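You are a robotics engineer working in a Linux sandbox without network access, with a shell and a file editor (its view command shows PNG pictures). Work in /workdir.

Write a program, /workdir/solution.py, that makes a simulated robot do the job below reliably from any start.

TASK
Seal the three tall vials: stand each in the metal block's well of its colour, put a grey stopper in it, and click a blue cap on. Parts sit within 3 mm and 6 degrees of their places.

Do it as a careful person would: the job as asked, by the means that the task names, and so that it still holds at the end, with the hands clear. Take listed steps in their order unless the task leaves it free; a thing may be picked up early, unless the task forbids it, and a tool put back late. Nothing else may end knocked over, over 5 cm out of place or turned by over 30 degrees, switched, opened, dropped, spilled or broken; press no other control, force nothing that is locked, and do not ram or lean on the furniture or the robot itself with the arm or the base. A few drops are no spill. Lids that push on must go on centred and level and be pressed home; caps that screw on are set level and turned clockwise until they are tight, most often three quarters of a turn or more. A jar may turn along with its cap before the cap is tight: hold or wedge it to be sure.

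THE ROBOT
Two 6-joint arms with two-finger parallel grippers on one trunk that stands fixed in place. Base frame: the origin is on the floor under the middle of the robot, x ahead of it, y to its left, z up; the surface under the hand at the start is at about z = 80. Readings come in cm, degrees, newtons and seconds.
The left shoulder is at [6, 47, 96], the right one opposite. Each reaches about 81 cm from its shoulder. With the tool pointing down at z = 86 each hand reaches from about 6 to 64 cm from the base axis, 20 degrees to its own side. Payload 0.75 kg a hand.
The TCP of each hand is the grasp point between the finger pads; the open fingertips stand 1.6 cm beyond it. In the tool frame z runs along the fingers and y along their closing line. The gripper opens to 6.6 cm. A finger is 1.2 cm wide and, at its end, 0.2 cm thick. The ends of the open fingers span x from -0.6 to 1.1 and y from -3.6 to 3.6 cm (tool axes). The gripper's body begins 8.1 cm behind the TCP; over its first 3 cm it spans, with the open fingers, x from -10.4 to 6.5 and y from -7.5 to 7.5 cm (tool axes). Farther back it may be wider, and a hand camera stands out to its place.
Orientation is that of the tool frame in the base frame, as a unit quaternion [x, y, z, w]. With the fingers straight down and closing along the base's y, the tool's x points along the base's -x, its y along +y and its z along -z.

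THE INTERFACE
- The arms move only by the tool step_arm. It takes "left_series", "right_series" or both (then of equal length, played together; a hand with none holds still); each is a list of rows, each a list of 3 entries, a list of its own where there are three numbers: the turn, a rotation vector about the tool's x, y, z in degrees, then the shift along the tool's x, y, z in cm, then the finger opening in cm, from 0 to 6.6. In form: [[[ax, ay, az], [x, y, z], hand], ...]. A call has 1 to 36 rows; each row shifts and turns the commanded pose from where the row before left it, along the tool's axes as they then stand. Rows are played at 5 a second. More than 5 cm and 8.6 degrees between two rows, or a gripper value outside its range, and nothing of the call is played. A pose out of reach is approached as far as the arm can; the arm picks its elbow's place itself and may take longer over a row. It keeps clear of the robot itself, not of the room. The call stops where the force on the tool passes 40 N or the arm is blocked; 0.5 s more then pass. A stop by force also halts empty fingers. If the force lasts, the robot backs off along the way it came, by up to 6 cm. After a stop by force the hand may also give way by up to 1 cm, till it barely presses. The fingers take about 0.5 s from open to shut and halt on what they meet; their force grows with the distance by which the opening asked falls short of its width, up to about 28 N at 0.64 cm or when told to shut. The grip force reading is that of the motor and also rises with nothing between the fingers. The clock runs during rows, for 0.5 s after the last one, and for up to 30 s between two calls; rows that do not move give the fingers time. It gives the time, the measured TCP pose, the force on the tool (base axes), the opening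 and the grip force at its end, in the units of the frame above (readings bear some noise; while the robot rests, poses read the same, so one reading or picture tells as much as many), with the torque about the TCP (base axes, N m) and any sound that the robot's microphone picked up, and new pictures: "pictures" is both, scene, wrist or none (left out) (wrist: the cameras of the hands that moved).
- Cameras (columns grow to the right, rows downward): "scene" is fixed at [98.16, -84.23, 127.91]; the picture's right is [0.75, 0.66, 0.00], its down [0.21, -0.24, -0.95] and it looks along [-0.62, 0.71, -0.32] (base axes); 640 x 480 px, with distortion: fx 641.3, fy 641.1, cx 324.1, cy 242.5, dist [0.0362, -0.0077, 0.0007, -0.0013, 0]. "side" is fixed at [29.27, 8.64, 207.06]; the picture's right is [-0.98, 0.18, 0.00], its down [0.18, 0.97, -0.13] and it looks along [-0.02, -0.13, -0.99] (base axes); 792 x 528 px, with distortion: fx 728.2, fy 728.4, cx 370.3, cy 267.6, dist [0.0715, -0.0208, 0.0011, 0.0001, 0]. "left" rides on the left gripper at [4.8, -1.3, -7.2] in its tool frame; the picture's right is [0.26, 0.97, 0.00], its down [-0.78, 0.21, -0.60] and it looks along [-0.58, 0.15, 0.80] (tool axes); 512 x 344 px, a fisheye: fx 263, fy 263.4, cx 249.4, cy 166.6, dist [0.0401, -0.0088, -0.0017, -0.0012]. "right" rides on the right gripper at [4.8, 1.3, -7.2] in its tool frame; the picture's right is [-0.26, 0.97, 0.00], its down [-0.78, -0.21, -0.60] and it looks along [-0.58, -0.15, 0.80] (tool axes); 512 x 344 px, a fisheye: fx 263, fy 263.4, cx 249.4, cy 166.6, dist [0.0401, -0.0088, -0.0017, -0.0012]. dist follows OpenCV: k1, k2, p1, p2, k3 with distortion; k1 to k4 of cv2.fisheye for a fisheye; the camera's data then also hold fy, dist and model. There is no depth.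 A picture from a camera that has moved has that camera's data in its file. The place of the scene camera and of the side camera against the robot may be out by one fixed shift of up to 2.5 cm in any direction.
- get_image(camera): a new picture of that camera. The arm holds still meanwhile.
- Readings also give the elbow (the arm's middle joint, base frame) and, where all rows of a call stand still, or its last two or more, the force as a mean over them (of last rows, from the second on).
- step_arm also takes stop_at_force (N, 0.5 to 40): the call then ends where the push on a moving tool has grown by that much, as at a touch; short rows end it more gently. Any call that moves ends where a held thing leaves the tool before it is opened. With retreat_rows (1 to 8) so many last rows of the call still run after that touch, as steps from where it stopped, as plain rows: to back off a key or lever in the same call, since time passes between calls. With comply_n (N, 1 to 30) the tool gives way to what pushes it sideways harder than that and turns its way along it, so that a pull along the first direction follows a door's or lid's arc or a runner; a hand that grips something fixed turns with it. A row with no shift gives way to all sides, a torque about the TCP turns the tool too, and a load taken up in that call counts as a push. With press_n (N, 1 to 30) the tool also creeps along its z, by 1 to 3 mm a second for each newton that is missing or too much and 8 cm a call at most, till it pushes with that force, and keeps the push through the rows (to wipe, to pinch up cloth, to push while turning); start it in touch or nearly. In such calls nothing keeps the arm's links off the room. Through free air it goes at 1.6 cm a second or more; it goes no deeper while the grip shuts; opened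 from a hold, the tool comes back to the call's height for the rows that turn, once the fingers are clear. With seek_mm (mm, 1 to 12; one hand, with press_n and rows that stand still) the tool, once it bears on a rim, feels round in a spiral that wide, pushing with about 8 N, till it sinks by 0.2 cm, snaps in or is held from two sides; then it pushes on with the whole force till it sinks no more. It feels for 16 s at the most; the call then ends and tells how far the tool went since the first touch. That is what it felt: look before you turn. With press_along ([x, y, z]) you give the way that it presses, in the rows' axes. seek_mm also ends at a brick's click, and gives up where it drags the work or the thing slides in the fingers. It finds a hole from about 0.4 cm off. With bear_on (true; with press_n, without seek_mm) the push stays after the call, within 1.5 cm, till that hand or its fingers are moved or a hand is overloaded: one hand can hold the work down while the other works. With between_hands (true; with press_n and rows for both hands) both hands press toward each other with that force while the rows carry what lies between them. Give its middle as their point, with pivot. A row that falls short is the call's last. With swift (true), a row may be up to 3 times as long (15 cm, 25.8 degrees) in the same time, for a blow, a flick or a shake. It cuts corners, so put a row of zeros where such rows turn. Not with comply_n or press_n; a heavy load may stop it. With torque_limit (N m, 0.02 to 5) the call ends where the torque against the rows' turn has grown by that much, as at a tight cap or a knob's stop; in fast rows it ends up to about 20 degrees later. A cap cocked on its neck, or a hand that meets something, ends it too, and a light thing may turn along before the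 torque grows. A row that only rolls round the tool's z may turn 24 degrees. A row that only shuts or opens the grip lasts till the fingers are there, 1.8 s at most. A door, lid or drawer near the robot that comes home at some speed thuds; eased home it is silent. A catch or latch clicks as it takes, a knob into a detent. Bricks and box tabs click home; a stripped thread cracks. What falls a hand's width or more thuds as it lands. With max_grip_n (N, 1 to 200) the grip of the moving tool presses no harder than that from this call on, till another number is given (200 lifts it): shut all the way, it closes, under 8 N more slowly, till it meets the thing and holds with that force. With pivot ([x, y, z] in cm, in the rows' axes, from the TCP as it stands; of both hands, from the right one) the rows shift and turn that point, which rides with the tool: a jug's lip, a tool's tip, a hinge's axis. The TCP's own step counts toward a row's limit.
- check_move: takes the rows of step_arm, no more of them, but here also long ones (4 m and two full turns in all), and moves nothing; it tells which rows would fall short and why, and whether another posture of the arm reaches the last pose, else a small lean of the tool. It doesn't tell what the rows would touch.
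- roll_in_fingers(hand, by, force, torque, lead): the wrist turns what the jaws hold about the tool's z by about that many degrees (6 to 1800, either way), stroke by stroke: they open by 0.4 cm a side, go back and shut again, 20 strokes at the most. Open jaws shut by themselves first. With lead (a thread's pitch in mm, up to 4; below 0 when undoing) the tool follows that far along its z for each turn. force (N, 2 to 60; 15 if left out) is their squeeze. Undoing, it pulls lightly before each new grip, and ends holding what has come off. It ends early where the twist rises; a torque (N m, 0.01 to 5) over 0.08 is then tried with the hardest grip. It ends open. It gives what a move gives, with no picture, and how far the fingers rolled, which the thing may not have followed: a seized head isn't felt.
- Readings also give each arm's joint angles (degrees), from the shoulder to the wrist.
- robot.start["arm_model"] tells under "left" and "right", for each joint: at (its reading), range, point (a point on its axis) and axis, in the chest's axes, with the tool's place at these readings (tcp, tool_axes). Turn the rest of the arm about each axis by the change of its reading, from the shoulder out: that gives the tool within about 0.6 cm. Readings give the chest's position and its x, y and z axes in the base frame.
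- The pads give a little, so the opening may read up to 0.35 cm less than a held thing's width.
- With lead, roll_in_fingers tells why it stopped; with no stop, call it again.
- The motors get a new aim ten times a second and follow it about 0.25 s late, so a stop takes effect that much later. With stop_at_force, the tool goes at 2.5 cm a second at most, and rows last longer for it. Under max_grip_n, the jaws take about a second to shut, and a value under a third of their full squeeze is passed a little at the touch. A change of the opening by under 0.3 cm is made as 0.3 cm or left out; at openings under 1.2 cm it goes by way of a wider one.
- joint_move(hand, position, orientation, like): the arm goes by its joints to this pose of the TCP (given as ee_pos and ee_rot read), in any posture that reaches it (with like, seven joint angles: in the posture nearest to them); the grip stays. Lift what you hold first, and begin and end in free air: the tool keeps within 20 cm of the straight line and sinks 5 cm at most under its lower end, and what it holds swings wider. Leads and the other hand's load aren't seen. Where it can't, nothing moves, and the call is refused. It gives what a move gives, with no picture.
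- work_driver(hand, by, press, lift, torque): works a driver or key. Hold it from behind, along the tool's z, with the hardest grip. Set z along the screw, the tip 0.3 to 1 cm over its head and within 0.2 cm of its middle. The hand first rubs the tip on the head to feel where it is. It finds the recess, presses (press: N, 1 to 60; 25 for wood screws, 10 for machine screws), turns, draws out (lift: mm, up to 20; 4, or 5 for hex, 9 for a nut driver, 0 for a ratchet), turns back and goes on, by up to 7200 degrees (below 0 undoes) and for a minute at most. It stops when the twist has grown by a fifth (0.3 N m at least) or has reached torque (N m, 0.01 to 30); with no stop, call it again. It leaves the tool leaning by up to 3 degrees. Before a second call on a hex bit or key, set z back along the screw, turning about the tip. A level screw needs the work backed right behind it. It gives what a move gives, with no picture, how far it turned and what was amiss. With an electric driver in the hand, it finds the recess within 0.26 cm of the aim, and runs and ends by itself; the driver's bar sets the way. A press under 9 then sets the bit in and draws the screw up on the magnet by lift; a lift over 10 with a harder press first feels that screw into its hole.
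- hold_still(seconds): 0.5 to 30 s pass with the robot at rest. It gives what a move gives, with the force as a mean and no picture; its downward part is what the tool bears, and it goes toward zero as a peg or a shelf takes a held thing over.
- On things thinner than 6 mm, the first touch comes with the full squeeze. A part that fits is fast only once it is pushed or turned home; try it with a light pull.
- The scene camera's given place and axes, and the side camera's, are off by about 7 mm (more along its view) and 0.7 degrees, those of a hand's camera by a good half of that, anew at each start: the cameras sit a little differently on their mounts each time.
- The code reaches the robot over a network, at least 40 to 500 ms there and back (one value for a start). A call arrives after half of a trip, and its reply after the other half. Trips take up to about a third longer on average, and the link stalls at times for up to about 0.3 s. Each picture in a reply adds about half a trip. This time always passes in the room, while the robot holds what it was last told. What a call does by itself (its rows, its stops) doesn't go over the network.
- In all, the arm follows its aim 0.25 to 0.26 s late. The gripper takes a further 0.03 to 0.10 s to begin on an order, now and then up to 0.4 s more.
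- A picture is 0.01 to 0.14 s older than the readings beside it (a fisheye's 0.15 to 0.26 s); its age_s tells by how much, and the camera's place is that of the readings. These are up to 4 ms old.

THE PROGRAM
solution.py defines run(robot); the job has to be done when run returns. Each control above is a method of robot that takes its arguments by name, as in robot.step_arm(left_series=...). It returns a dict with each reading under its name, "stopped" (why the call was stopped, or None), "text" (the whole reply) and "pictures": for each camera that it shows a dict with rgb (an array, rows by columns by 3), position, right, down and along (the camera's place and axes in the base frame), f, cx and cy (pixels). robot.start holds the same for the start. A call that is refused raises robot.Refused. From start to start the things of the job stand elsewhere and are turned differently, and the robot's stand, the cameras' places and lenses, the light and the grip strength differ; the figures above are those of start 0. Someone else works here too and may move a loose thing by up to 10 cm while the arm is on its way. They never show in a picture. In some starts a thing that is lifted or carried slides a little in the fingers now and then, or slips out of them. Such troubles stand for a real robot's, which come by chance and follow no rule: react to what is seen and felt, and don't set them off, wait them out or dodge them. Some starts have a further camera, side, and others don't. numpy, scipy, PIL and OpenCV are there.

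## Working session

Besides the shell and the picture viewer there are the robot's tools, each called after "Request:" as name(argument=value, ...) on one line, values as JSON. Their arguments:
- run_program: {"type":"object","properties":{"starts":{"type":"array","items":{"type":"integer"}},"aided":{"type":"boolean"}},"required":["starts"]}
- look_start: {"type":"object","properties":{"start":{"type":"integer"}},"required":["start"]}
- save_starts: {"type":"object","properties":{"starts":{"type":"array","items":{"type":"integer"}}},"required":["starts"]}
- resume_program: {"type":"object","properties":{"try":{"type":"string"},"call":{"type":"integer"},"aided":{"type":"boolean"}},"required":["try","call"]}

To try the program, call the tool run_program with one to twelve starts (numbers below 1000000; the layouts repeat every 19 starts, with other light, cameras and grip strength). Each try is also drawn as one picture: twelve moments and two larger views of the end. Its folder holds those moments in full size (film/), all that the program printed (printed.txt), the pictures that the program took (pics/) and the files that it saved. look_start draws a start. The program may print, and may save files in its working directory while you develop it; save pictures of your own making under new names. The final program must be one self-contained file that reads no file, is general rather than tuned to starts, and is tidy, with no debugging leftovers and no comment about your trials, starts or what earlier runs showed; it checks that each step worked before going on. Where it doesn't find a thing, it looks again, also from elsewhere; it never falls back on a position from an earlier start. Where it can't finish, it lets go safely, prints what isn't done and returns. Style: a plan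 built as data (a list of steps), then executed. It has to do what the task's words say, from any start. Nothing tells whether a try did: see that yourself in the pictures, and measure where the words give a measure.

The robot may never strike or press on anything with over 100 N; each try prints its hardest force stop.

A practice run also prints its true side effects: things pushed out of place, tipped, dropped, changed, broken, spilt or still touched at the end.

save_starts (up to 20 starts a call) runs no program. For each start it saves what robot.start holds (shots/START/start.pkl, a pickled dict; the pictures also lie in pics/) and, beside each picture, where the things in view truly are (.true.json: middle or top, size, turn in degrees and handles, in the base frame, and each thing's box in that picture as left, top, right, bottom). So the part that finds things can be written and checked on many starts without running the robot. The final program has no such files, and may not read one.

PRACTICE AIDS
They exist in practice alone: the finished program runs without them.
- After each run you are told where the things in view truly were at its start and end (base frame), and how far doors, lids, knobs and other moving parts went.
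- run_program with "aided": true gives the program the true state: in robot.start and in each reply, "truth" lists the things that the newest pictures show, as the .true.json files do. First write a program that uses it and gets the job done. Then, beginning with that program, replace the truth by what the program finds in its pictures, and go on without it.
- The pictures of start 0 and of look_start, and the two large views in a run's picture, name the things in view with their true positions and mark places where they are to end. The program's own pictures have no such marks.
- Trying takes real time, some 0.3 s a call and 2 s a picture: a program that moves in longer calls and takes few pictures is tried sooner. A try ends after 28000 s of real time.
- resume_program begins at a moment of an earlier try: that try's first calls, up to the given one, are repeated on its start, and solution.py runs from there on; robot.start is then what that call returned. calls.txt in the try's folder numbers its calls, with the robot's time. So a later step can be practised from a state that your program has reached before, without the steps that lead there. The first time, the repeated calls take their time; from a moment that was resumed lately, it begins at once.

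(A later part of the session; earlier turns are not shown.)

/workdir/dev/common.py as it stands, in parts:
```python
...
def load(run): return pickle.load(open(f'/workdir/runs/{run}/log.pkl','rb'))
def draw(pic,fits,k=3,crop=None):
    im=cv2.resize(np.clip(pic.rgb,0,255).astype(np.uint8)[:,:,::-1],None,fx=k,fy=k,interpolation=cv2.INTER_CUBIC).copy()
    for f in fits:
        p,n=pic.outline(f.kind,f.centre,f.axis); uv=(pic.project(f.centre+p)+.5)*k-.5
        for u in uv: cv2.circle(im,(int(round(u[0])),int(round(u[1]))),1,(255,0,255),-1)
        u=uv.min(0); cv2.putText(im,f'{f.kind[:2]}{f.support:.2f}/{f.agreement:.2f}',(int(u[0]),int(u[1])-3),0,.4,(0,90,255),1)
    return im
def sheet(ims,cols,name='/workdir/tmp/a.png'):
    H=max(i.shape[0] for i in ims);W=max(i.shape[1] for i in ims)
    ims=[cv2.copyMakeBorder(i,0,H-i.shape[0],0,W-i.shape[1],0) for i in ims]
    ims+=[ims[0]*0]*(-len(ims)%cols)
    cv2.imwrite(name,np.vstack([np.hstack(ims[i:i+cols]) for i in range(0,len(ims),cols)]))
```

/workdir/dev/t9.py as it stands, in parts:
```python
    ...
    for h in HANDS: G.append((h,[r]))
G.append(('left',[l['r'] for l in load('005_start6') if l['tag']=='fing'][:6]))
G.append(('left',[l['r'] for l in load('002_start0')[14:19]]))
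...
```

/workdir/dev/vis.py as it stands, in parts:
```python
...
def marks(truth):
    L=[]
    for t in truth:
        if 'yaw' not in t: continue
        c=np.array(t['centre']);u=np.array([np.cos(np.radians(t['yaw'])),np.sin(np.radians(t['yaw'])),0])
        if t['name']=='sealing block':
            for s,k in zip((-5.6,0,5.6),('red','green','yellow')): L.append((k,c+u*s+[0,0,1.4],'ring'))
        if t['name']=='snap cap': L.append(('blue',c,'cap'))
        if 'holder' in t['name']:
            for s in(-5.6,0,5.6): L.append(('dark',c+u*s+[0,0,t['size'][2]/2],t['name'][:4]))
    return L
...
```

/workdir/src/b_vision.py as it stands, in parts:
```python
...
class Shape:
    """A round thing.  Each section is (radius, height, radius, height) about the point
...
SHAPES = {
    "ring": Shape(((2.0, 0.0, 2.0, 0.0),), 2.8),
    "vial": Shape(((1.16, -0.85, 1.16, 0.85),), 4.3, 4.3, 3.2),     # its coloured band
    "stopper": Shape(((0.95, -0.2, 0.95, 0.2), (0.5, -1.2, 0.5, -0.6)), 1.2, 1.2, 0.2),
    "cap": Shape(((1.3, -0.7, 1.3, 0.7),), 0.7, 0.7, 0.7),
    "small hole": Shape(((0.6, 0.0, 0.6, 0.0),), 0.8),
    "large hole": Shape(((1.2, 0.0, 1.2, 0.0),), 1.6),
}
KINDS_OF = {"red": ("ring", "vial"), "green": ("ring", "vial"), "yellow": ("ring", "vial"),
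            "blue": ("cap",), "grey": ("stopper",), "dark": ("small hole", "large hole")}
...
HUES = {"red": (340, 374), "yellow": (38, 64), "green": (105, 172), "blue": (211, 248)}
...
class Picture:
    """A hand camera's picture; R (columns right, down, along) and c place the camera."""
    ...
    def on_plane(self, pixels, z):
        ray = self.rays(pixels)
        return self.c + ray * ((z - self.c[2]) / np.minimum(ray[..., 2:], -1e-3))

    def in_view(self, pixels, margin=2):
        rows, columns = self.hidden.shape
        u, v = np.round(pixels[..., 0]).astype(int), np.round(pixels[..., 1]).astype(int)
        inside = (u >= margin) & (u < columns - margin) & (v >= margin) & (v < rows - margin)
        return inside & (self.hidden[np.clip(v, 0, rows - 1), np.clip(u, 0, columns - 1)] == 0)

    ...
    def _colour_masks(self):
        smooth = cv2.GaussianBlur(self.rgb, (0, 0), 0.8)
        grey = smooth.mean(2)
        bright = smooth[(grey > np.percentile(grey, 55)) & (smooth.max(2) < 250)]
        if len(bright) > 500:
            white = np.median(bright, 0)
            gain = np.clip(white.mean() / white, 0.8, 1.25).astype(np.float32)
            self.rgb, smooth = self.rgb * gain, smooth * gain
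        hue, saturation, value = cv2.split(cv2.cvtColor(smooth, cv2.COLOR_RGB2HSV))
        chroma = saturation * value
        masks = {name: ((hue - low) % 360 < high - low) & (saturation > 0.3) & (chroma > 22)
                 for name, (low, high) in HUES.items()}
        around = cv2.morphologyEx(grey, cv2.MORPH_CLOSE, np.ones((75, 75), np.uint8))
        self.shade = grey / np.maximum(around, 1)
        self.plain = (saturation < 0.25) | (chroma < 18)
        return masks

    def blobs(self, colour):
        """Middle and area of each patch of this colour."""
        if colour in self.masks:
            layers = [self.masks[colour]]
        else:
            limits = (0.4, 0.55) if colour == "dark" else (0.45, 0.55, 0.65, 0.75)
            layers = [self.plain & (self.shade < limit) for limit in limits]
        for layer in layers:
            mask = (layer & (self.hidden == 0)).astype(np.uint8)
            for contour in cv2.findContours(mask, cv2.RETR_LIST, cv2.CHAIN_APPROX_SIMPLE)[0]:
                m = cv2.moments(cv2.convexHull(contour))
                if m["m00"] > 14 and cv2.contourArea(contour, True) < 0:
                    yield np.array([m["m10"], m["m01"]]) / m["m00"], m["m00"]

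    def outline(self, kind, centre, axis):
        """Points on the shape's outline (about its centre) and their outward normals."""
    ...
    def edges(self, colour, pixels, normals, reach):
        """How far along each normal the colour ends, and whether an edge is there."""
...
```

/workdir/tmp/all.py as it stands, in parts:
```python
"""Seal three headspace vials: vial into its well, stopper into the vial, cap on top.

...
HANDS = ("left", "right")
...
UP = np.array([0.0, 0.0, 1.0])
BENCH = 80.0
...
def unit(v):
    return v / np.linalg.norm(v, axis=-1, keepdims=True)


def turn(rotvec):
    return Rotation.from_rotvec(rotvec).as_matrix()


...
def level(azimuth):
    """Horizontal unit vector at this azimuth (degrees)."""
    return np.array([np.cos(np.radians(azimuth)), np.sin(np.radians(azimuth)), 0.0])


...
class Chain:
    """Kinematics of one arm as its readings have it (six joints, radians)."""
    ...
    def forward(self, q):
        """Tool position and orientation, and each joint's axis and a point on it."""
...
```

```bash
cd /workdir/src; python3 - <<'EOF'
s=open('b_vision.py').read()
s=s.replace('''        self.plain = (saturation < 0.25) | (chroma < 18)
''','''        self.plain = (saturation < 0.25) | (chroma < 18)
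        self.vivid = saturation > 0.62
''')
s=s.replace("layers = [self.masks[colour]]","layers = [self.masks[colour], self.masks[colour] & self.vivid]")
s+='''
    def fit_blob(self, kind, colour, middle, area, z, axis=UP):
        """Fit the shape to a patch, if the patch has about the size it would have at height z."""
        aim = np.array(middle)
        for _ in range(2):
            centre = self.on_plane(aim, z)
            if not 4 < np.linalg.norm(centre - self.c) < 60:
                return None
            pixels = self.project(centre + self.outline(kind, centre, axis)[0])
            m = cv2.moments(cv2.convexHull(pixels.astype(np.float32)))
            if not 0.4 * m["m00"] < area < 2.0 * m["m00"]:
                return None
            aim += middle - np.array([m["m10"], m["m01"]]) / m["m00"]
        reach = np.clip(0.2 * np.sqrt(area), 2.5, 9)
        return self.fit(kind, colour, self.on_plane(aim, z), axis, reach)

    def standing_things(self):
        """Every known thing that the picture shows standing on the bench."""
        fits = []
        for colour, kinds in KINDS_OF.items():
            seen = []
            for middle, area in self.blobs(colour):
                if any(np.linalg.norm(middle - m) < 1.5 and 0.8 < area / a < 1.25 for m, a in seen):
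                    continue
                seen.append((middle, area))
                for kind in kinds:
                    z = BENCH + SHAPES[kind].height
                    fit = self.fit_blob(kind, colour, middle, area, z)
                    if fit and fit.support > 0.6 and fit.agreement > 0.72 and fit.size > 9:
                        if 0.8 < (self.c[2] - fit.centre[2]) / (self.c[2] - z) < 1.25:
                            fits.append(fit)
        kept = []
        for fit in sorted(fits, key=lambda f: f.scatter - f.agreement):
            if all(np.linalg.norm(self.project(fit.centre) - self.project(k.centre))
                   > 0.3 * max(fit.size, k.size) for k in kept):
                kept.append(fit)
        return kept
'''
open('b_vision.py','w').write(s)
EOF
cat > c_hand.py <<'EOF'


# ---------------------------------------------------------------- hand and arm calibration

# One finger about its inner face, in the tool frame: corners of the tip, and the way the
# two long edges run that the hand's camera sees.
TIP_NEAR, TIP_FAR = np.array([0.87, 0.0, 1.56]), np.array([-0.10, 0.0, 1.56])
TIP_BACK = TIP_NEAR + [0.0, 0.25, 0.0]
FAR_EDGE, NEAR_EDGE = np.array([-0.362, 0.1, -1.0]), np.array([0.203, 0.424, -1.0])
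KNUCKLE = np.array([[x, y, z] for x in (-1.0, 2.5) for y in (0.6, 3.8) for z in (-3.0, -6.0)])


def both_fingers(points, width):
    return [(points + [0, width / 2, 0]) * [1, side, 1] for side in (-1, 1)]


def finger_mask(picture, p, R, width, grow=3):
    """Where the fingers of the tool at (p, R) are in the picture."""
    steps = np.linspace(0, 7, 15)[:, None]
    blade = np.vstack([TIP_FAR + FAR_EDGE * steps, TIP_BACK + NEAR_EDGE * steps,
                       TIP_NEAR + [0.203, 0.1, -1] * steps])
    slices = [blade[[i, i + 1, i + 15, i + 16, i + 30, i + 31]] for i in range(14)]
    mask = np.zeros(picture.hidden.shape, np.uint8)
    for solid in slices + [KNUCKLE]:
        for points in both_fingers(solid, width):
            pixels = np.round(picture.project(p + points @ R.T)).astype(np.int32)
            cv2.fillConvexPoly(mask, cv2.convexHull(pixels), 1)
    return cv2.dilate(mask, np.ones((grow, grow), np.uint8))


def fit_fingers(pictures, c, R):
    """The camera's true place (c, R) in the tool frame, from the fingers' edges in
    pictures given as (picture, opening)."""
    lines = [(TIP_NEAR, TIP_FAR - TIP_NEAR, np.linspace(0.2, 0.8, 8), 1),
             (TIP_FAR, FAR_EDGE, np.linspace(0.3, 4, 16), 1),
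             (TIP_BACK, NEAR_EDGE, np.linspace(0.3, 3, 16), -1)]
    points = np.vstack([start + way * at[:, None] for start, way, at, _ in lines])
    ahead = np.vstack([start + way * (at[:, None] + 0.01 * sense)
                       for start, way, at, sense in lines])
    spread = np.r_[[0.35] * 3, np.radians([0.3] * 3)]

    def project(picture, x, where):
        picture.c, picture.R = c + x[:3], turn(x[3:]) @ R
        return picture.project(where)

    x = np.zeros(6)
    for reach in (24, 20, 12, 6, 3, 2, 2):
        rows = []
        for picture, width in pictures:
            kept = picture.c, picture.R
            for side, here, there in zip((-1, 1), both_fingers(points, width),
                                         both_fingers(ahead, width)):
                pixels = project(picture, x, here)
                normals = unit(project(picture, x, there) - pixels)[:, ::-1] * [-side, side]
                offset, found = picture.edges("dark", pixels, normals, reach)
                J = [((project(picture, x + 1e-4 * e, here) - pixels) * normals).sum(1) * 1e4
                     for e in np.eye(6)]
                rows.append(np.column_stack(J + [offset])[found])
            picture.c, picture.R = kept
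        J, offset = np.hsplit(np.vstack(rows), [6])
        offset, step = offset[:, 0], np.zeros(6)
        for scale in (reach, reach / 2, reach / 4, reach / 4):
            weight = 1 / len(pictures) / (1 + ((offset - J @ step) / scale) ** 2) ** 2
            step = np.linalg.solve(J.T @ (J * weight[:, None]) + np.diag(spread ** -2.0),
                                   J.T @ (weight * offset) - x / spread ** 2)
        x += step
    share = (np.abs(offset - J @ step) < 0.8).sum() / (2 * len(points) * len(pictures))
    return c + x[:3], turn(x[3:]) @ R, share


# What can be off in an arm: joint zeros (6), sag of four joints under the arm's weight,
# the camera's turn (3) and shift (3) on the tool, and the place of the arm's foot (3).
ARM_SPREAD = np.r_[np.radians([1.5, 1.0, 1.0, 3.0, 3.0, 3.0]), np.radians([0.1, 0.2, 0.5, 0.5]),
                   np.radians([0.5] * 3), [0.8] * 3, [0.2] * 3]


def weight_torques(p, axes, points):
    """Gravity's torque on joints two to five, in rough units."""
    links = [((points[1] + points[2]) / 2, 1.0, 1), ((points[2] + points[4]) / 2, 0.8, 3),
             ((points[4] + p) / 2, 0.8, 4)]
    return np.array([sum(axes[j] @ np.cross(at - points[j], -UP * mass / 10)
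                         for at, mass, last in links if j <= last) for j in range(1, 5)])


def true_cameras(error, c, R, axes, points, torques):
    """Where cameras truly are that read (c, R), for an arm with this error; all stacked."""
    c = c + R @ error[13:16]
    R = R @ turn(error[10:13])
    off = np.tile(error[:6], (len(c), 1))
    off[:, 1:5] += torques * error[6:10]
    for j in reversed(range(6)):
        Q = turn(axes[:, j] * off[:, j:j + 1])
        c = points[:, j] + np.einsum("nij,nj->ni", Q, c - points[:, j])
        R = Q @ R
    return c + error[16:19], R
EOF
cat > ../dev/t10.py <<'EOF'
from common import *
import time
def prep(run,tags=('view',)):
    L=load(run); st=L[0]['r']; out=[]
    for h in HANDS:
        ch=Chain(st['arm_model'][h],np.array(st['chest position'])); V=[]
        for l in L:
            if l['tag'] in tags and l['h']==h:
                r=l['r'];pic=Picture(r['pictures'][h]);q=np.radians(r[h+'_joint angles'])[Chain.USED];p,R,ax,pt=ch.forward(q)
                V.append(dict(h=h,pic=pic,w=r[h+'_width'],p=np.array(r[h+'_ee_pos']),Rt=Rotation.from_quat(r[h+'_ee_rot']).as_matrix(),c=pic.c,R=pic.R,ax=ax,pt=pt,g=weight_torques(p,ax,pt),r=r))
        if not V: continue
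        c0=np.mean([(v['c']-v['p'])@v['Rt'] for v in V],0);R0=Rotation.from_matrix([v['Rt'].T@v['R'] for v in V]).mean().as_matrix()
        c,R,sh=fit_fingers([(v['pic'],v['w']) for v in V[:6]],c0,R0); c2,R2,sh2=fit_fingers([(v['pic'],v['w']) for v in V[6:7]],c0,R0);print(run,h,'fingers',c-c0,sh,c2-c,sh2)
        for v in V:
            Rt=v['R']@R.T; v['pic'].hidden=finger_mask(v['pic'],v['c']-Rt@c,Rt,v['w'])
        out+=V
    return L,out
if __name__=='__main__':
    L,V=prep('003_start6'); ims=[]
    for i in (1,4,6,29,34,40):
        pic=V[i]['pic'];t=time.time();F=pic.standing_things();print(time.time()-t); pic.rgb[pic.hidden>0]+=[0,0,50]; ims.append(draw(pic,F,1.25))
    sheet(ims,3)
EOF
cd ../dev; python3 t10.py
```

```text
003_start6 left fingers [-0.12 -0.04  0.56] 0.9729166666666667 [ 0.  0. -0.] 0.975
003_start6 right fingers [-0.41  0.36  0.65] 0.9645833333333333 [ 0.  0. -0.] 0.9875
0.5133414268493652
0.45148181915283203
0.55185866355896
0.2841451168060303
0.4914391040802002
0.6244282722473145
```

View /workdir/tmp/a.png

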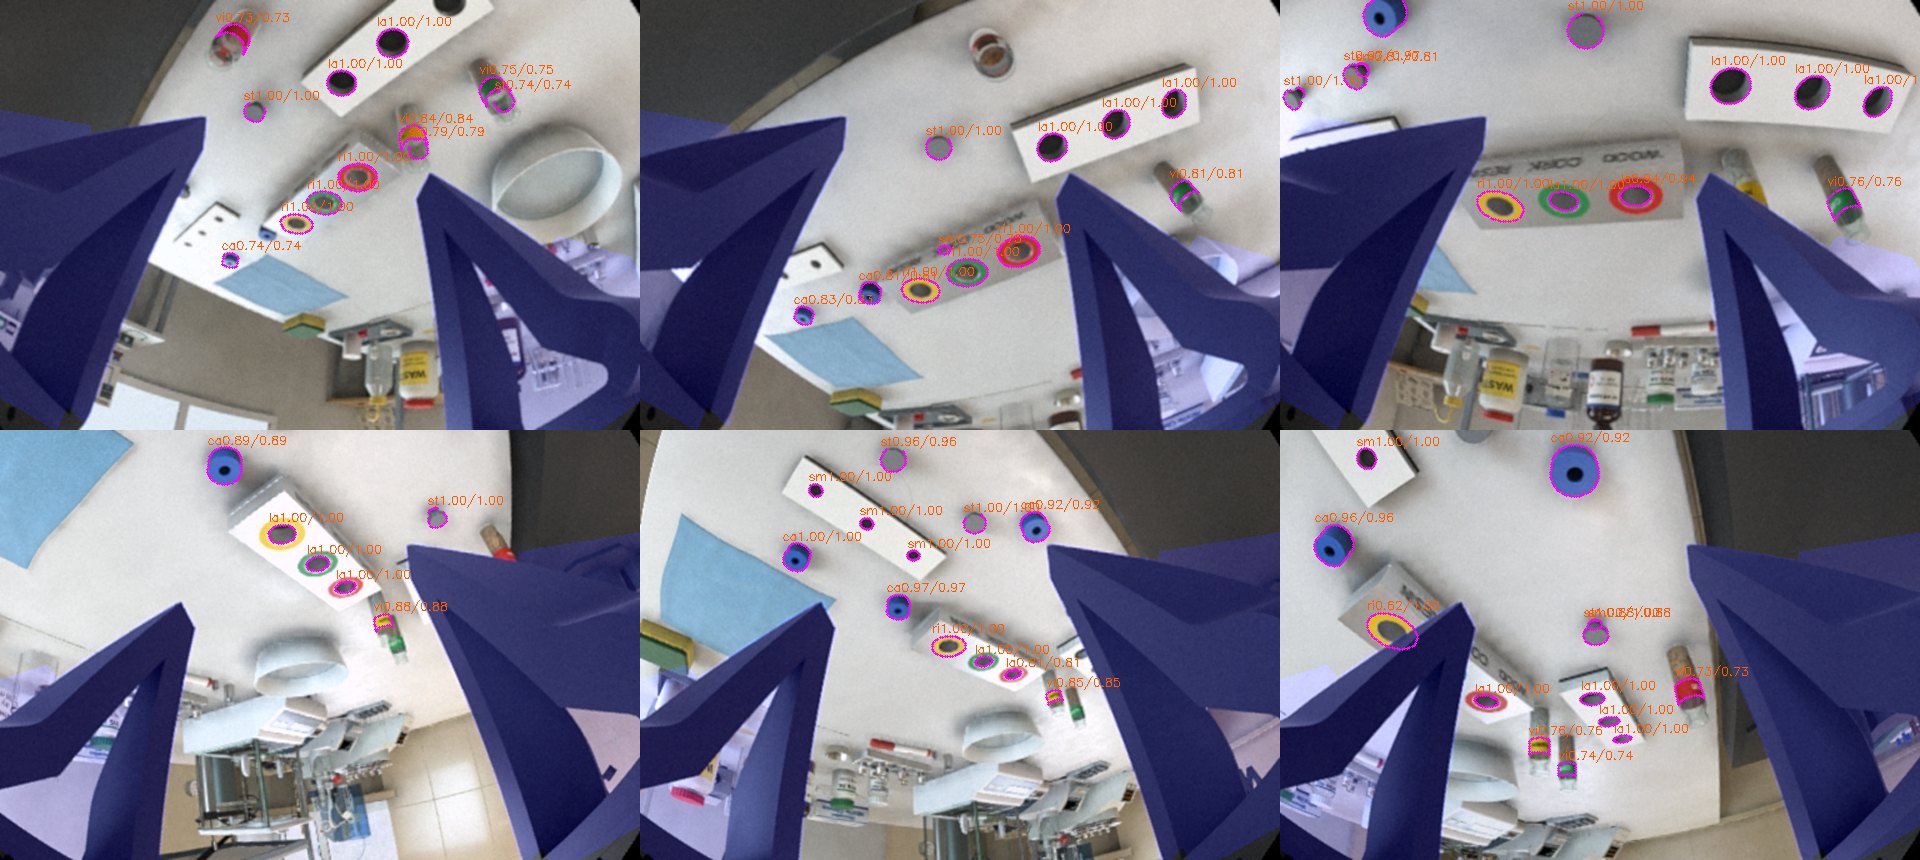

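```bash
cd /workdir/src; python3 - <<'EOF'
s=open('b_vision.py').read()
i=s.index("        kept = []\n")
s=s[:i]+'''        kept = []
        for fit in sorted(fits, key=lambda f: (f.colour not in HUES, f.colour == "dark"
                                               and f.agreement < 0.95, f.scatter - f.agreement)):
            if not any(self.covers(other, fit) for other in kept):
                kept.append(fit)
        return kept

    def covers(self, one, other):
        """Whether the other's middle lies on the body of the one."""
        shape = SHAPES[one.kind]
        ends = [0.0] if other.colour in HUES else np.linspace(-shape.foot, shape.top, 9)
        body = self.project(one.centre + np.outer(ends, one.axis))
        return np.linalg.norm(body - self.project(other.centre), axis=1).min() < 0.45 * one.size
'''
open('b_vision.py','w').write(s)
EOF
cat > ../dev/t11.py <<'EOF'
from t10 import *
from scipy.optimize import least_squares
def truth_marks(T):
    L=[]
    for t in T:
        if 'yaw' not in t: continue
        c=np.array(t['centre']);u=level(t['yaw']);n=t['name']
        if n=='sealing block': L+=[('ring',k,c+u*s) for s,k in zip((-5.6,0,5.6),COLOURS)]
        if n=='snap cap': L.append(('cap','blue',c))
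        if n=='rubber stopper': L.append(('stopper','grey',c))
        if 'headspace' in n: L.append(('vial',dict(wood='red',cork='green',resin='yellow')[n.split()[0]],c))
        if 'holder' in n: L+=[('large hole' if 'vial' in n else 'small hole','dark',c+u*s) for s in(-5.6,0,5.6)]
    return [(k,c,np.r_[p[:2],80+SHAPES[k].height]) for k,c,p in L]
KI=list(SHAPES)
def ba(V,M,freez=False,spread=ARM_SPREAD):
    S={h:[np.array([v[k] for v in V if v['h']==h]) for k in('c','R','ax','pt','g')] for h in HANDS}
    X0=np.array([m[2] for m in M]);kz=np.array([KI.index(m[0]) for m in M]);n=len(spread)
    def unpack(x):
        cs=[true_cameras(x[i*n:i*n+n],*S[h]) for i,h in enumerate(HANDS)]
        return np.vstack([a[0] for a in cs]),np.vstack([a[1] for a in cs]),X0+np.c_[x[2*n+6:].reshape(-1,2),x[2*n:2*n+6][kz]]
    x=np.zeros(2*n+6+2*len(M))
    for gate in(.12,.05,.025,.02):
        c,R,X=unpack(x);O=[]
        for i,v in enumerate(V):
            for f in v['F']:
                r=unit((f.centre-v['c'])@v['R']);d=[np.linalg.norm(unit((X[k]-c[i])@R[i])-r) if m[:2]==(f.kind,f.colour) else 9 for k,m in enumerate(M)]
                if min(d)<gate: O.append((i,np.argmin(d),r,f))
        I=np.array([o[0] for o in O]);K=np.array([o[1] for o in O]);r=np.array([o[2] for o in O])
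        def res(x):
            c,R,X=unpack(x);return (unit(np.einsum('ni,nij->nj',X[K]-c[I],R[I]))-r)*263
        def fn(x):
            e=res(x);m=np.linalg.norm(e,axis=1,keepdims=True)+1e-9;sc=max(.5,gate*40-.5)
            return np.r_[(e/m*sc*np.sqrt(np.log1p((m/sc)**2))).ravel()/.3,x[:2*n]/np.tile(spread,2),x[2*n:2*n+6]/(np.array([.001,.3,.3,.3,.3,.3]) if freez else .001),x[2*n+6:]/2]
        x=least_squares(fn,x,max_nfev=15,x_scale='jac').x
    c,R,X=unpack(x);e=np.linalg.norm(res(x),axis=1)
    rg=np.array([np.linalg.norm(o[3].centre-V[o[0]]['c'])/np.linalg.norm(X[o[1]]-c[o[0]]) for o in O])
    for j,k in enumerate(KI):
        s=kz[K]==j;print('  ',k,s.sum(),'of',sum(f.kind==k for v in V for f in v['F']),'res',np.percentile(e[s],[50,90]),'dz %.2f'%x[2*n+j],'range',np.percentile(rg[s],[10,50,90]).round(3).tolist())
    for i in range(2): print('  ',np.degrees(x[i*n:i*n+13]),x[i*n+13:i*n+n])
    return c,R,X,O
if __name__=='__main__':
  out=[]
  for run in('003_start6','003_start0','003_start14'):
    L,V=prep(run)
    for v in V: v['F']=v['pic'].standing_things()
    M=truth_marks(L[0]['r']['truth']); c,R,X,O=ba(V,M,True)
    print((X-[m[2] for m in M])[:,:2].T)
    for i,k,r,f in O:
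        out.append((run,i,f.kind,f.colour,X[k],c[i],R[i],V[i]['h']))
  pickle.dump(out,open('../tmp/obs.pkl','wb'))
EOF
cd ../dev; time python3 t11.py
```

```text
003_start6 left fingers [-0.12 -0.04  0.56] 0.9729166666666667 [ 0.  0. -0.] 0.975
003_start6 right fingers [-0.41  0.36  0.65] 0.9645833333333333 [ 0.  0. -0.] 0.9875
   ring 110 of 112 res [0.19 0.42] dz -0.00 range [1.007, 1.015, 1.025]
   vial 70 of 77 res [0.36 0.92] dz 0.38 range [1.032, 1.057, 1.137]
   stopper 69 of 72 res [0.26 0.41] dz 0.01 range [0.977, 0.992, 1.02]
   cap 88 of 88 res [0.25 0.53] dz 0.05 range [1.036, 1.049, 1.074]
   small hole 57 of 63 res [0.2  0.48] dz -0.01 range [0.979, 1.009, 1.028]
   large hole 69 of 90 res [0.2  0.48] dz 0.03 range [0.983, 1.005, 1.048]
   [-0.11  0.08  0.64  1.31 -0.26  2.9   0.01 -0.   -0.29 -0.14  0.   -0.29 -0.53] [-0.03 -0.1   0.62  0.02  0.11  0.27]
   [-0.34  0.28  0.07  0.37  1.38  2.51 -0.   -0.02 -0.12 -0.11 -0.09 -0.09  0.14] [ 0.52 -0.15  0.76  0.03 -0.09  0.15]
[[-0.3  -0.29 -0.28 -0.19 -0.31 -0.22 -0.36 -0.19 -0.37 -0.4  -0.48 -0.38 -0.36 -0.37 -0.39 -0.22 -0.24 -0.26]
 [-0.26 -0.16 -0.06 -0.2  -0.08 -0.13 -0.07 -0.17 -0.09 -0.16 -0.19 -0.15 -0.26 -0.15 -0.03 -0.23 -0.14 -0.04]]
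003_start0 left fingers [ 0.16 -0.09  0.06] 0.9729166666666667 [-0.   -0.   -0.01] 0.9375
003_start0 right fingers [-0.04  0.51 -0.24] 0.96875 [-0.  0.  0.] 0.975
   ring 107 of 109 res [0.2  0.61] dz -0.00 range [1.002, 1.015, 1.03]
   vial 31 of 33 res [0.3  0.72] dz 0.44 range [1.0, 1.021, 1.043]
   stopper 104 of 121 res [0.23 0.58] dz -0.04 range [0.969, 0.984, 1.02]
   cap 70 of 70 res [0.19 0.6 ] dz 0.06 range [1.032, 1.05, 1.061]
   small hole 61 of 71 res [0.27 0.95] dz -0.03 range [0.957, 0.97, 1.005]
   large hole 36 of 57 res [0.12 0.32] dz 0.02 range [0.978, 0.995, 1.005]
   [-0.47  0.02  0.38  1.26 -0.16  0.99  0.   -0.07  0.1   0.03 -0.18 -0.05 -0.07] [ 0.06 -0.17  0.04  0.   -0.05  0.19]
   [ 1.49  0.66 -0.   -4.31 -1.27 -1.5   0.01 -0.08  0.45  0.06  0.25  0.15 -0.09] [ 0.64  0.07 -0.15 -0.03  0.06  0.26]
[[ 0.23  0.2   0.17  0.17  0.21  0.12  0.13  0.2   0.09  0.14  0.23  0.15  0.1   0.12  0.13  0.21  0.23  0.24]
 [-0.16 -0.07  0.01 -0.15 -0.06 -0.16 -0.06 -0.13 -0.1  -0.05 -0.13 -0.11 -0.19 -0.09  0.01 -0.21 -0.11 -0.02]]
003_start14 left fingers [0.25 0.06 0.24] 0.9770833333333333 [-0.  0.  0.] 0.975
003_start14 right fingers [ 0.35 -0.25 -0.95] 0.9416666666666667 [ 0.   -0.   -0.01] 0.9875
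   ring 98 of 108 res [0.24 0.48] dz -0.00 range [0.979, 1.013, 1.036]
   vial 40 of 41 res [0.33 0.73] dz 0.37 range [0.972, 1.024, 1.064]
   stopper 69 of 83 res [0.24 0.55] dz -0.09 range [0.963, 0.971, 0.987]
   cap 86 of 86 res [0.24 0.69] dz 0.02 range [1.037, 1.05, 1.061]
   small hole 65 of 72 res [0.2  0.57] dz -0.02 range [0.981, 0.992, 1.005]
   large hole 45 of 66 res [0.32 0.5 ] dz -0.04 range [0.975, 0.991, 1.009]
   [-0.46  0.2  -0.32  3.39 -2.08 -1.65 -0.02  0.12 -0.42 -0.49  0.05  0.04 -0.04] [ 0.29 -0.23 -0.12 -0.04  0.17  0.  ]
   [-0.47 -0.22  0.42  0.08  0.2   3.1  -0.01  0.02  0.16  0.06 -0.45  0.1   0.2 ] [-0.37  0.3  -0.88  0.01 -0.11  0.1 ]
[[ 0.2   0.13  0.06  0.41  0.18  0.21 -0.04  0.44  0.02  0.23  0.13 -0.08  0.02 -0.03 -0.07  0.4   0.36  0.3 ]
 [-0.53 -0.43 -0.31 -0.39 -0.29 -0.26 -0.28 -0.38 -0.24 -0.27 -0.36 -0.43 -0.49 -0.38 -0.27 -0.36 -0.27 -0.19]]
real	1m11.966s
user	1m15.058s
sys	0m1.018s
```

```bash
cd /workdir/dev; cat > t12.py <<'EOF'
from t11 import *
import common
data=[]
for runs in(('003_start6','005_start6'),('003_start0',),('003_start14',)):
    V=[]
    for run in runs:
        L,v=prep(run); V+=v if run[2]=='3' else [a for a in v if a['r']['clock']<66 or a['h']=='right']
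    V.sort(key=lambda v:v['h'])
    for v in V: v['F']=v['pic'].standing_things()
    M=truth_marks(L[0]['r']['truth']); c,R,X,O=ba(V,M,True)
    for i,k,r,f in O:
        if np.linalg.norm(X[k]-c[i])<22:
            pic=V[i]['pic'];pic.c,pic.R=c[i],R[i]; data.append((runs[0],pic,f.kind,f.colour,X[k],k))
    for i,v in enumerate(V): v['pic'].c,v['pic'].R=c[i],R[i]
pickle.dump([(d[0],d[1].rgb.astype(np.float16),d[1].__dict__|dict(rgb=None,masks=None,shade=None,plain=None,vivid=None),*d[2:]) for d in data if d[2] in('cap','stopper','vial','ring')][:0],open('../tmp/dims.pkl','wb'))
runs=sorted({d[0] for d in data})
mk={'ring':(lambda v:((v[0],0,v[0],0),),[2.0]),'cap':(lambda v:((v[0],v[1],v[2],v[3]),),[1.25,-.7,1.25,.7]),'vial':(lambda v:((v[0],v[1],v[0],v[2]),),[1.15,-.8,.8]),
 'stopper':(lambda v:((v[0],v[1],v[0],v[2]),(v[3],v[4],v[5],-.5)),[.95,-.2,.2,.5,-1.15,.6])}
for kind,(f,v) in mk.items():
    v=np.array(v);D=[d for d in data if d[2]==kind];old=SHAPES[kind];b=np.zeros(3)
    for it in range(4):
        rows=[]
        for run,pic,_,col,X,k in D:
            SHAPES[kind]=Shape(f(v),old.height);P,n=pic.outline(kind,X,UP);uv=pic.project(X+P);o,ok=pic.edges(col,uv,n,3);ok&=pic.in_view(uv)
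            J=[]
            for j in range(len(v)):
                w=v.copy();w[j]+=.01;S0,S1=np.array(f(v)),np.array(f(w));dP=np.zeros_like(P);rr=np.hypot(P[:,0],P[:,1])
                si=np.where(rr<.8,len(S0)-1,0) if kind=='stopper' else np.zeros(len(P),int)
                t=np.clip((P[:,2]-S0[si,1])/(S0[si,3]-S0[si,1]+1e-9),0,1);d=(S1-S0)[si]
                dP[:,:2]=P[:,:2]/rr[:,None]*(d[:,0]*(1-t)+d[:,2]*t)[:,None];dP[:,2]=d[:,1]*(1-t)+d[:,3]*t
                J.append(((pic.project(X+P+dP)-uv)*n).sum(1)*100)
            rows.append(np.c_[np.array(J).T,np.tile(np.eye(3)[runs.index(run)],(len(o),1)),o][ok])
        A=np.vstack(rows);s=np.zeros(A.shape[1]-1)
        for sc in(2,1,.7,.7):
            w=1/(1+((A[:,-1]-A[:,:-1]@s)/sc)**2);s=np.linalg.lstsq(A[:,:-1]*w[:,None],A[:,-1]*w,rcond=None)[0]
        v=v+s[:len(v)]
    print(kind,len(D),v.round(3).tolist(),'bias',s[len(v):],'z0',np.array([np.mean([d[4][2] for d in D if d[0]==r]) for r in runs]),np.median(abs(A[:,-1]-A[:,:-1]@s)))
EOF
sed -i 's/^    "vial": Shape.*/    "vial": Shape(((1.15, -0.8, 1.15, 0.8),), 4.7, 4.7, 2.8),       # its coloured band/; s/Shape(((1.3, -0.7, 1.3, 0.7),)/Shape(((1.25, -0.7, 1.25, 0.7),)/' ../src/b_vision.py; time python3 t12.py | grep -v "^   \["
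```

```text
003_start6 left fingers [-0.12 -0.04  0.56] 0.9729166666666667 [ 0.  0. -0.] 0.975
003_start6 right fingers [-0.41  0.36  0.65] 0.9645833333333333 [ 0.  0. -0.] 0.9875
005_start6 left fingers [-0.15 -0.06  0.53] 0.925 [ 0.01 -0.   -0.01] 1.0
005_start6 right fingers [-0.42  0.35  0.65] 0.9604166666666667 [-0.    0.01  0.  ] 0.975
   ring 119 of 125 res [0.23 0.45] dz -0.00 range [1.007, 1.016, 1.025]
   vial 46 of 55 res [0.3  1.01] dz -0.02 range [1.005, 1.029, 1.107]
   stopper 75 of 81 res [0.26 0.46] dz 0.02 range [0.977, 0.992, 1.018]
   cap 101 of 101 res [0.25 0.54] dz 0.05 range [1.004, 1.022, 1.055]
   small hole 72 of 78 res [0.24 0.63] dz 0.01 range [0.967, 1.008, 1.031]
   large hole 78 of 108 res [0.21 0.51] dz 0.03 range [0.98, 1.001, 1.047]
003_start0 left fingers [ 0.16 -0.09  0.06] 0.9729166666666667 [-0.   -0.   -0.01] 0.9375
003_start0 right fingers [-0.04  0.51 -0.24] 0.96875 [-0.  0.  0.] 0.975
   ring 107 of 109 res [0.2  0.61] dz -0.00 range [1.002, 1.015, 1.031]
   vial 21 of 24 res [0.3  1.24] dz 0.05 range [0.984, 1.003, 1.035]
   stopper 104 of 121 res [0.23 0.57] dz -0.04 range [0.97, 0.984, 1.02]
   cap 71 of 71 res [0.19 0.58] dz 0.06 range [1.002, 1.021, 1.035]
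   small hole 61 of 71 res [0.27 0.98] dz -0.03 range [0.957, 0.97, 1.005]
   large hole 36 of 57 res [0.12 0.31] dz 0.02 range [0.978, 0.995, 1.005]
003_start14 left fingers [0.25 0.06 0.24] 0.9770833333333333 [-0.  0.  0.] 0.975
003_start14 right fingers [ 0.35 -0.25 -0.95] 0.9416666666666667 [ 0.   -0.   -0.01] 0.9875
   ring 98 of 108 res [0.23 0.47] dz 0.00 range [0.979, 1.013, 1.036]
   vial 33 of 35 res [0.33 0.72] dz -0.01 range [0.956, 1.007, 1.049]
   stopper 69 of 83 res [0.24 0.57] dz -0.10 range [0.963, 0.971, 0.987]
   cap 87 of 87 res [0.25 0.68] dz 0.02 range [1.008, 1.025, 1.037]
   small hole 65 of 72 res [0.2  0.58] dz -0.02 range [0.981, 0.992, 1.006]
   large hole 45 of 66 res [0.29 0.47] dz -0.04 range [0.975, 0.991, 1.009]
ring 12 [1.954] bias [0.25 0.09 0.1 ] z0 [82.8 82.8 82.8] 0.20458784984779269
cap 12 [1.259, -0.708, 1.28, 0.652] bias [-0.08 -0.41 -0.15] z0 [80.76 80.72 80.75] 0.23832564807415607
vial 12 [1.132, -0.844, 0.824] bias [ 0.06 -0.05  0.28] z0 [84.75 84.69 84.68] 0.34220926839980326
stopper 18 [0.973, -0.221, 0.186, 0.605, -1.037, 0.633] bias [0.17 0.21 0.02] z0 [81.16 81.1  81.22] 0.18676873713552294
real	1m27.162s
user	1m30.065s
sys	0m1.170s
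```

```bash
cd /workdir; ls; ls src dev runs; cat src/a_base.py
```

```text
dev
pics
runs
shots
solution.py
src
start0
tmp
dev:
__pycache__
common.py
lib.py
t1.py
t10.py
t11.py
t12.py
t2.py
t3.py
t4.py
t5.py
t6.py
t7.py
t8.py
t9.py
vis.py

runs:
002_start0
003_start0
003_start14
003_start6
004_start6
005_start6

src:
a_base.py
b_vision.py
c_hand.py
"""Seal three headspace vials: vial into its well, stopper into the vial, cap on top.

The arms' readings are some degrees off, so the program first calibrates each arm and
its hand camera on the things that lie on the bench.  From then on it measures parts by
fitting their outlines in the hand cameras' pictures.  Lengths are in cm.
"""
from dataclasses import dataclass, field
from itertools import combinations

import cv2
import numpy as np
from scipy.spatial.transform import Rotation

HANDS = ("left", "right")
COLOURS = ("red", "green", "yellow")
UP = np.array([0.0, 0.0, 1.0])

BENCH = 80.0
BLOCK_SIZE = (18.0, 6.0, 2.8)
PITCH = 5.6                 # between neighbouring wells, and between a holder's holes


# ---------------------------------------------------------------- geometry

def unit(v):
    return v / np.linalg.norm(v, axis=-1, keepdims=True)


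def turn(rotvec):
    return Rotation.from_rotvec(rotvec).as_matrix()


def turn_between(a, b):
    """Rotation vector, in the base frame, that takes orientation a to b."""
    return Rotation.from_matrix(b @ a.T).as_rotvec()


def angle(a, b):
    return np.degrees(np.arccos(np.clip(unit(a) @ unit(b), -1, 1)))


def level(azimuth):
    """Horizontal unit vector at this azimuth (degrees)."""
    return np.array([np.cos(np.radians(azimuth)), np.sin(np.radians(azimuth)), 0.0])


def azimuth_of(v):
    return np.degrees(np.arctan2(v[1], v[0]))


def apart(a, b):
    """Horizontal distance."""
    return np.hypot(a[0] - b[0], a[1] - b[1])


def frame_along(axis):
    """Rotation matrix whose third column is the axis."""
    x = unit(np.cross([0.0, 1.0, 0.0] if abs(axis[1]) < 0.9 else [1.0, 0.0, 0.0], axis))
    return np.column_stack([x, np.cross(axis, x), axis])


def leaning(azimuth, lean):
    """Tool orientation with a level closing line; the fingers point down, leaning by
    `lean` degrees toward the azimuth."""
    z = level(azimuth) * np.sin(np.radians(lean)) - UP * np.cos(np.radians(lean))
    y = level(azimuth + 90)
    return np.column_stack([np.cross(y, z), y, z])


class Chain:
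    """Kinematics of one arm as its readings have it (six joints, radians)."""
    USED = [0, 1, 3, 4, 5, 6]

    def __init__(self, model, chest):
        self.zero = np.radians(model["at"])[self.USED]
        self.limits = np.radians(model["range"])[self.USED]
        self.axes = unit(np.array(model["axis"], float)[self.USED])
        self.points = np.array(model["point"], float)[self.USED] + chest
        self.tcp = np.array(model["tcp"]) + chest
        self.tool = Rotation.from_matrix(np.array(model["tool_axes"]).T).as_matrix()
        self.shoulder = self.points[1]

    def forward(self, q):
        """Tool position and orientation, and each joint's axis and a point on it."""
        R, t = np.eye(3), np.zeros(3)
        axes, points = [], []
        turns = turn(self.axes * (q - self.zero)[:, None])
        for axis, point, Q in zip(self.axes, self.points, turns):
            axes.append(R @ axis)
            points.append(R @ point + t)
            R, t = R @ Q, t + R @ (point - Q @ point)
        return R @ self.tcp + t, R @ self.tool, np.array(axes), np.array(points)

    @staticmethod
    def jacobian(p, axes, points):
        return np.vstack([np.cross(axes, p - points).T, axes.T])
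```

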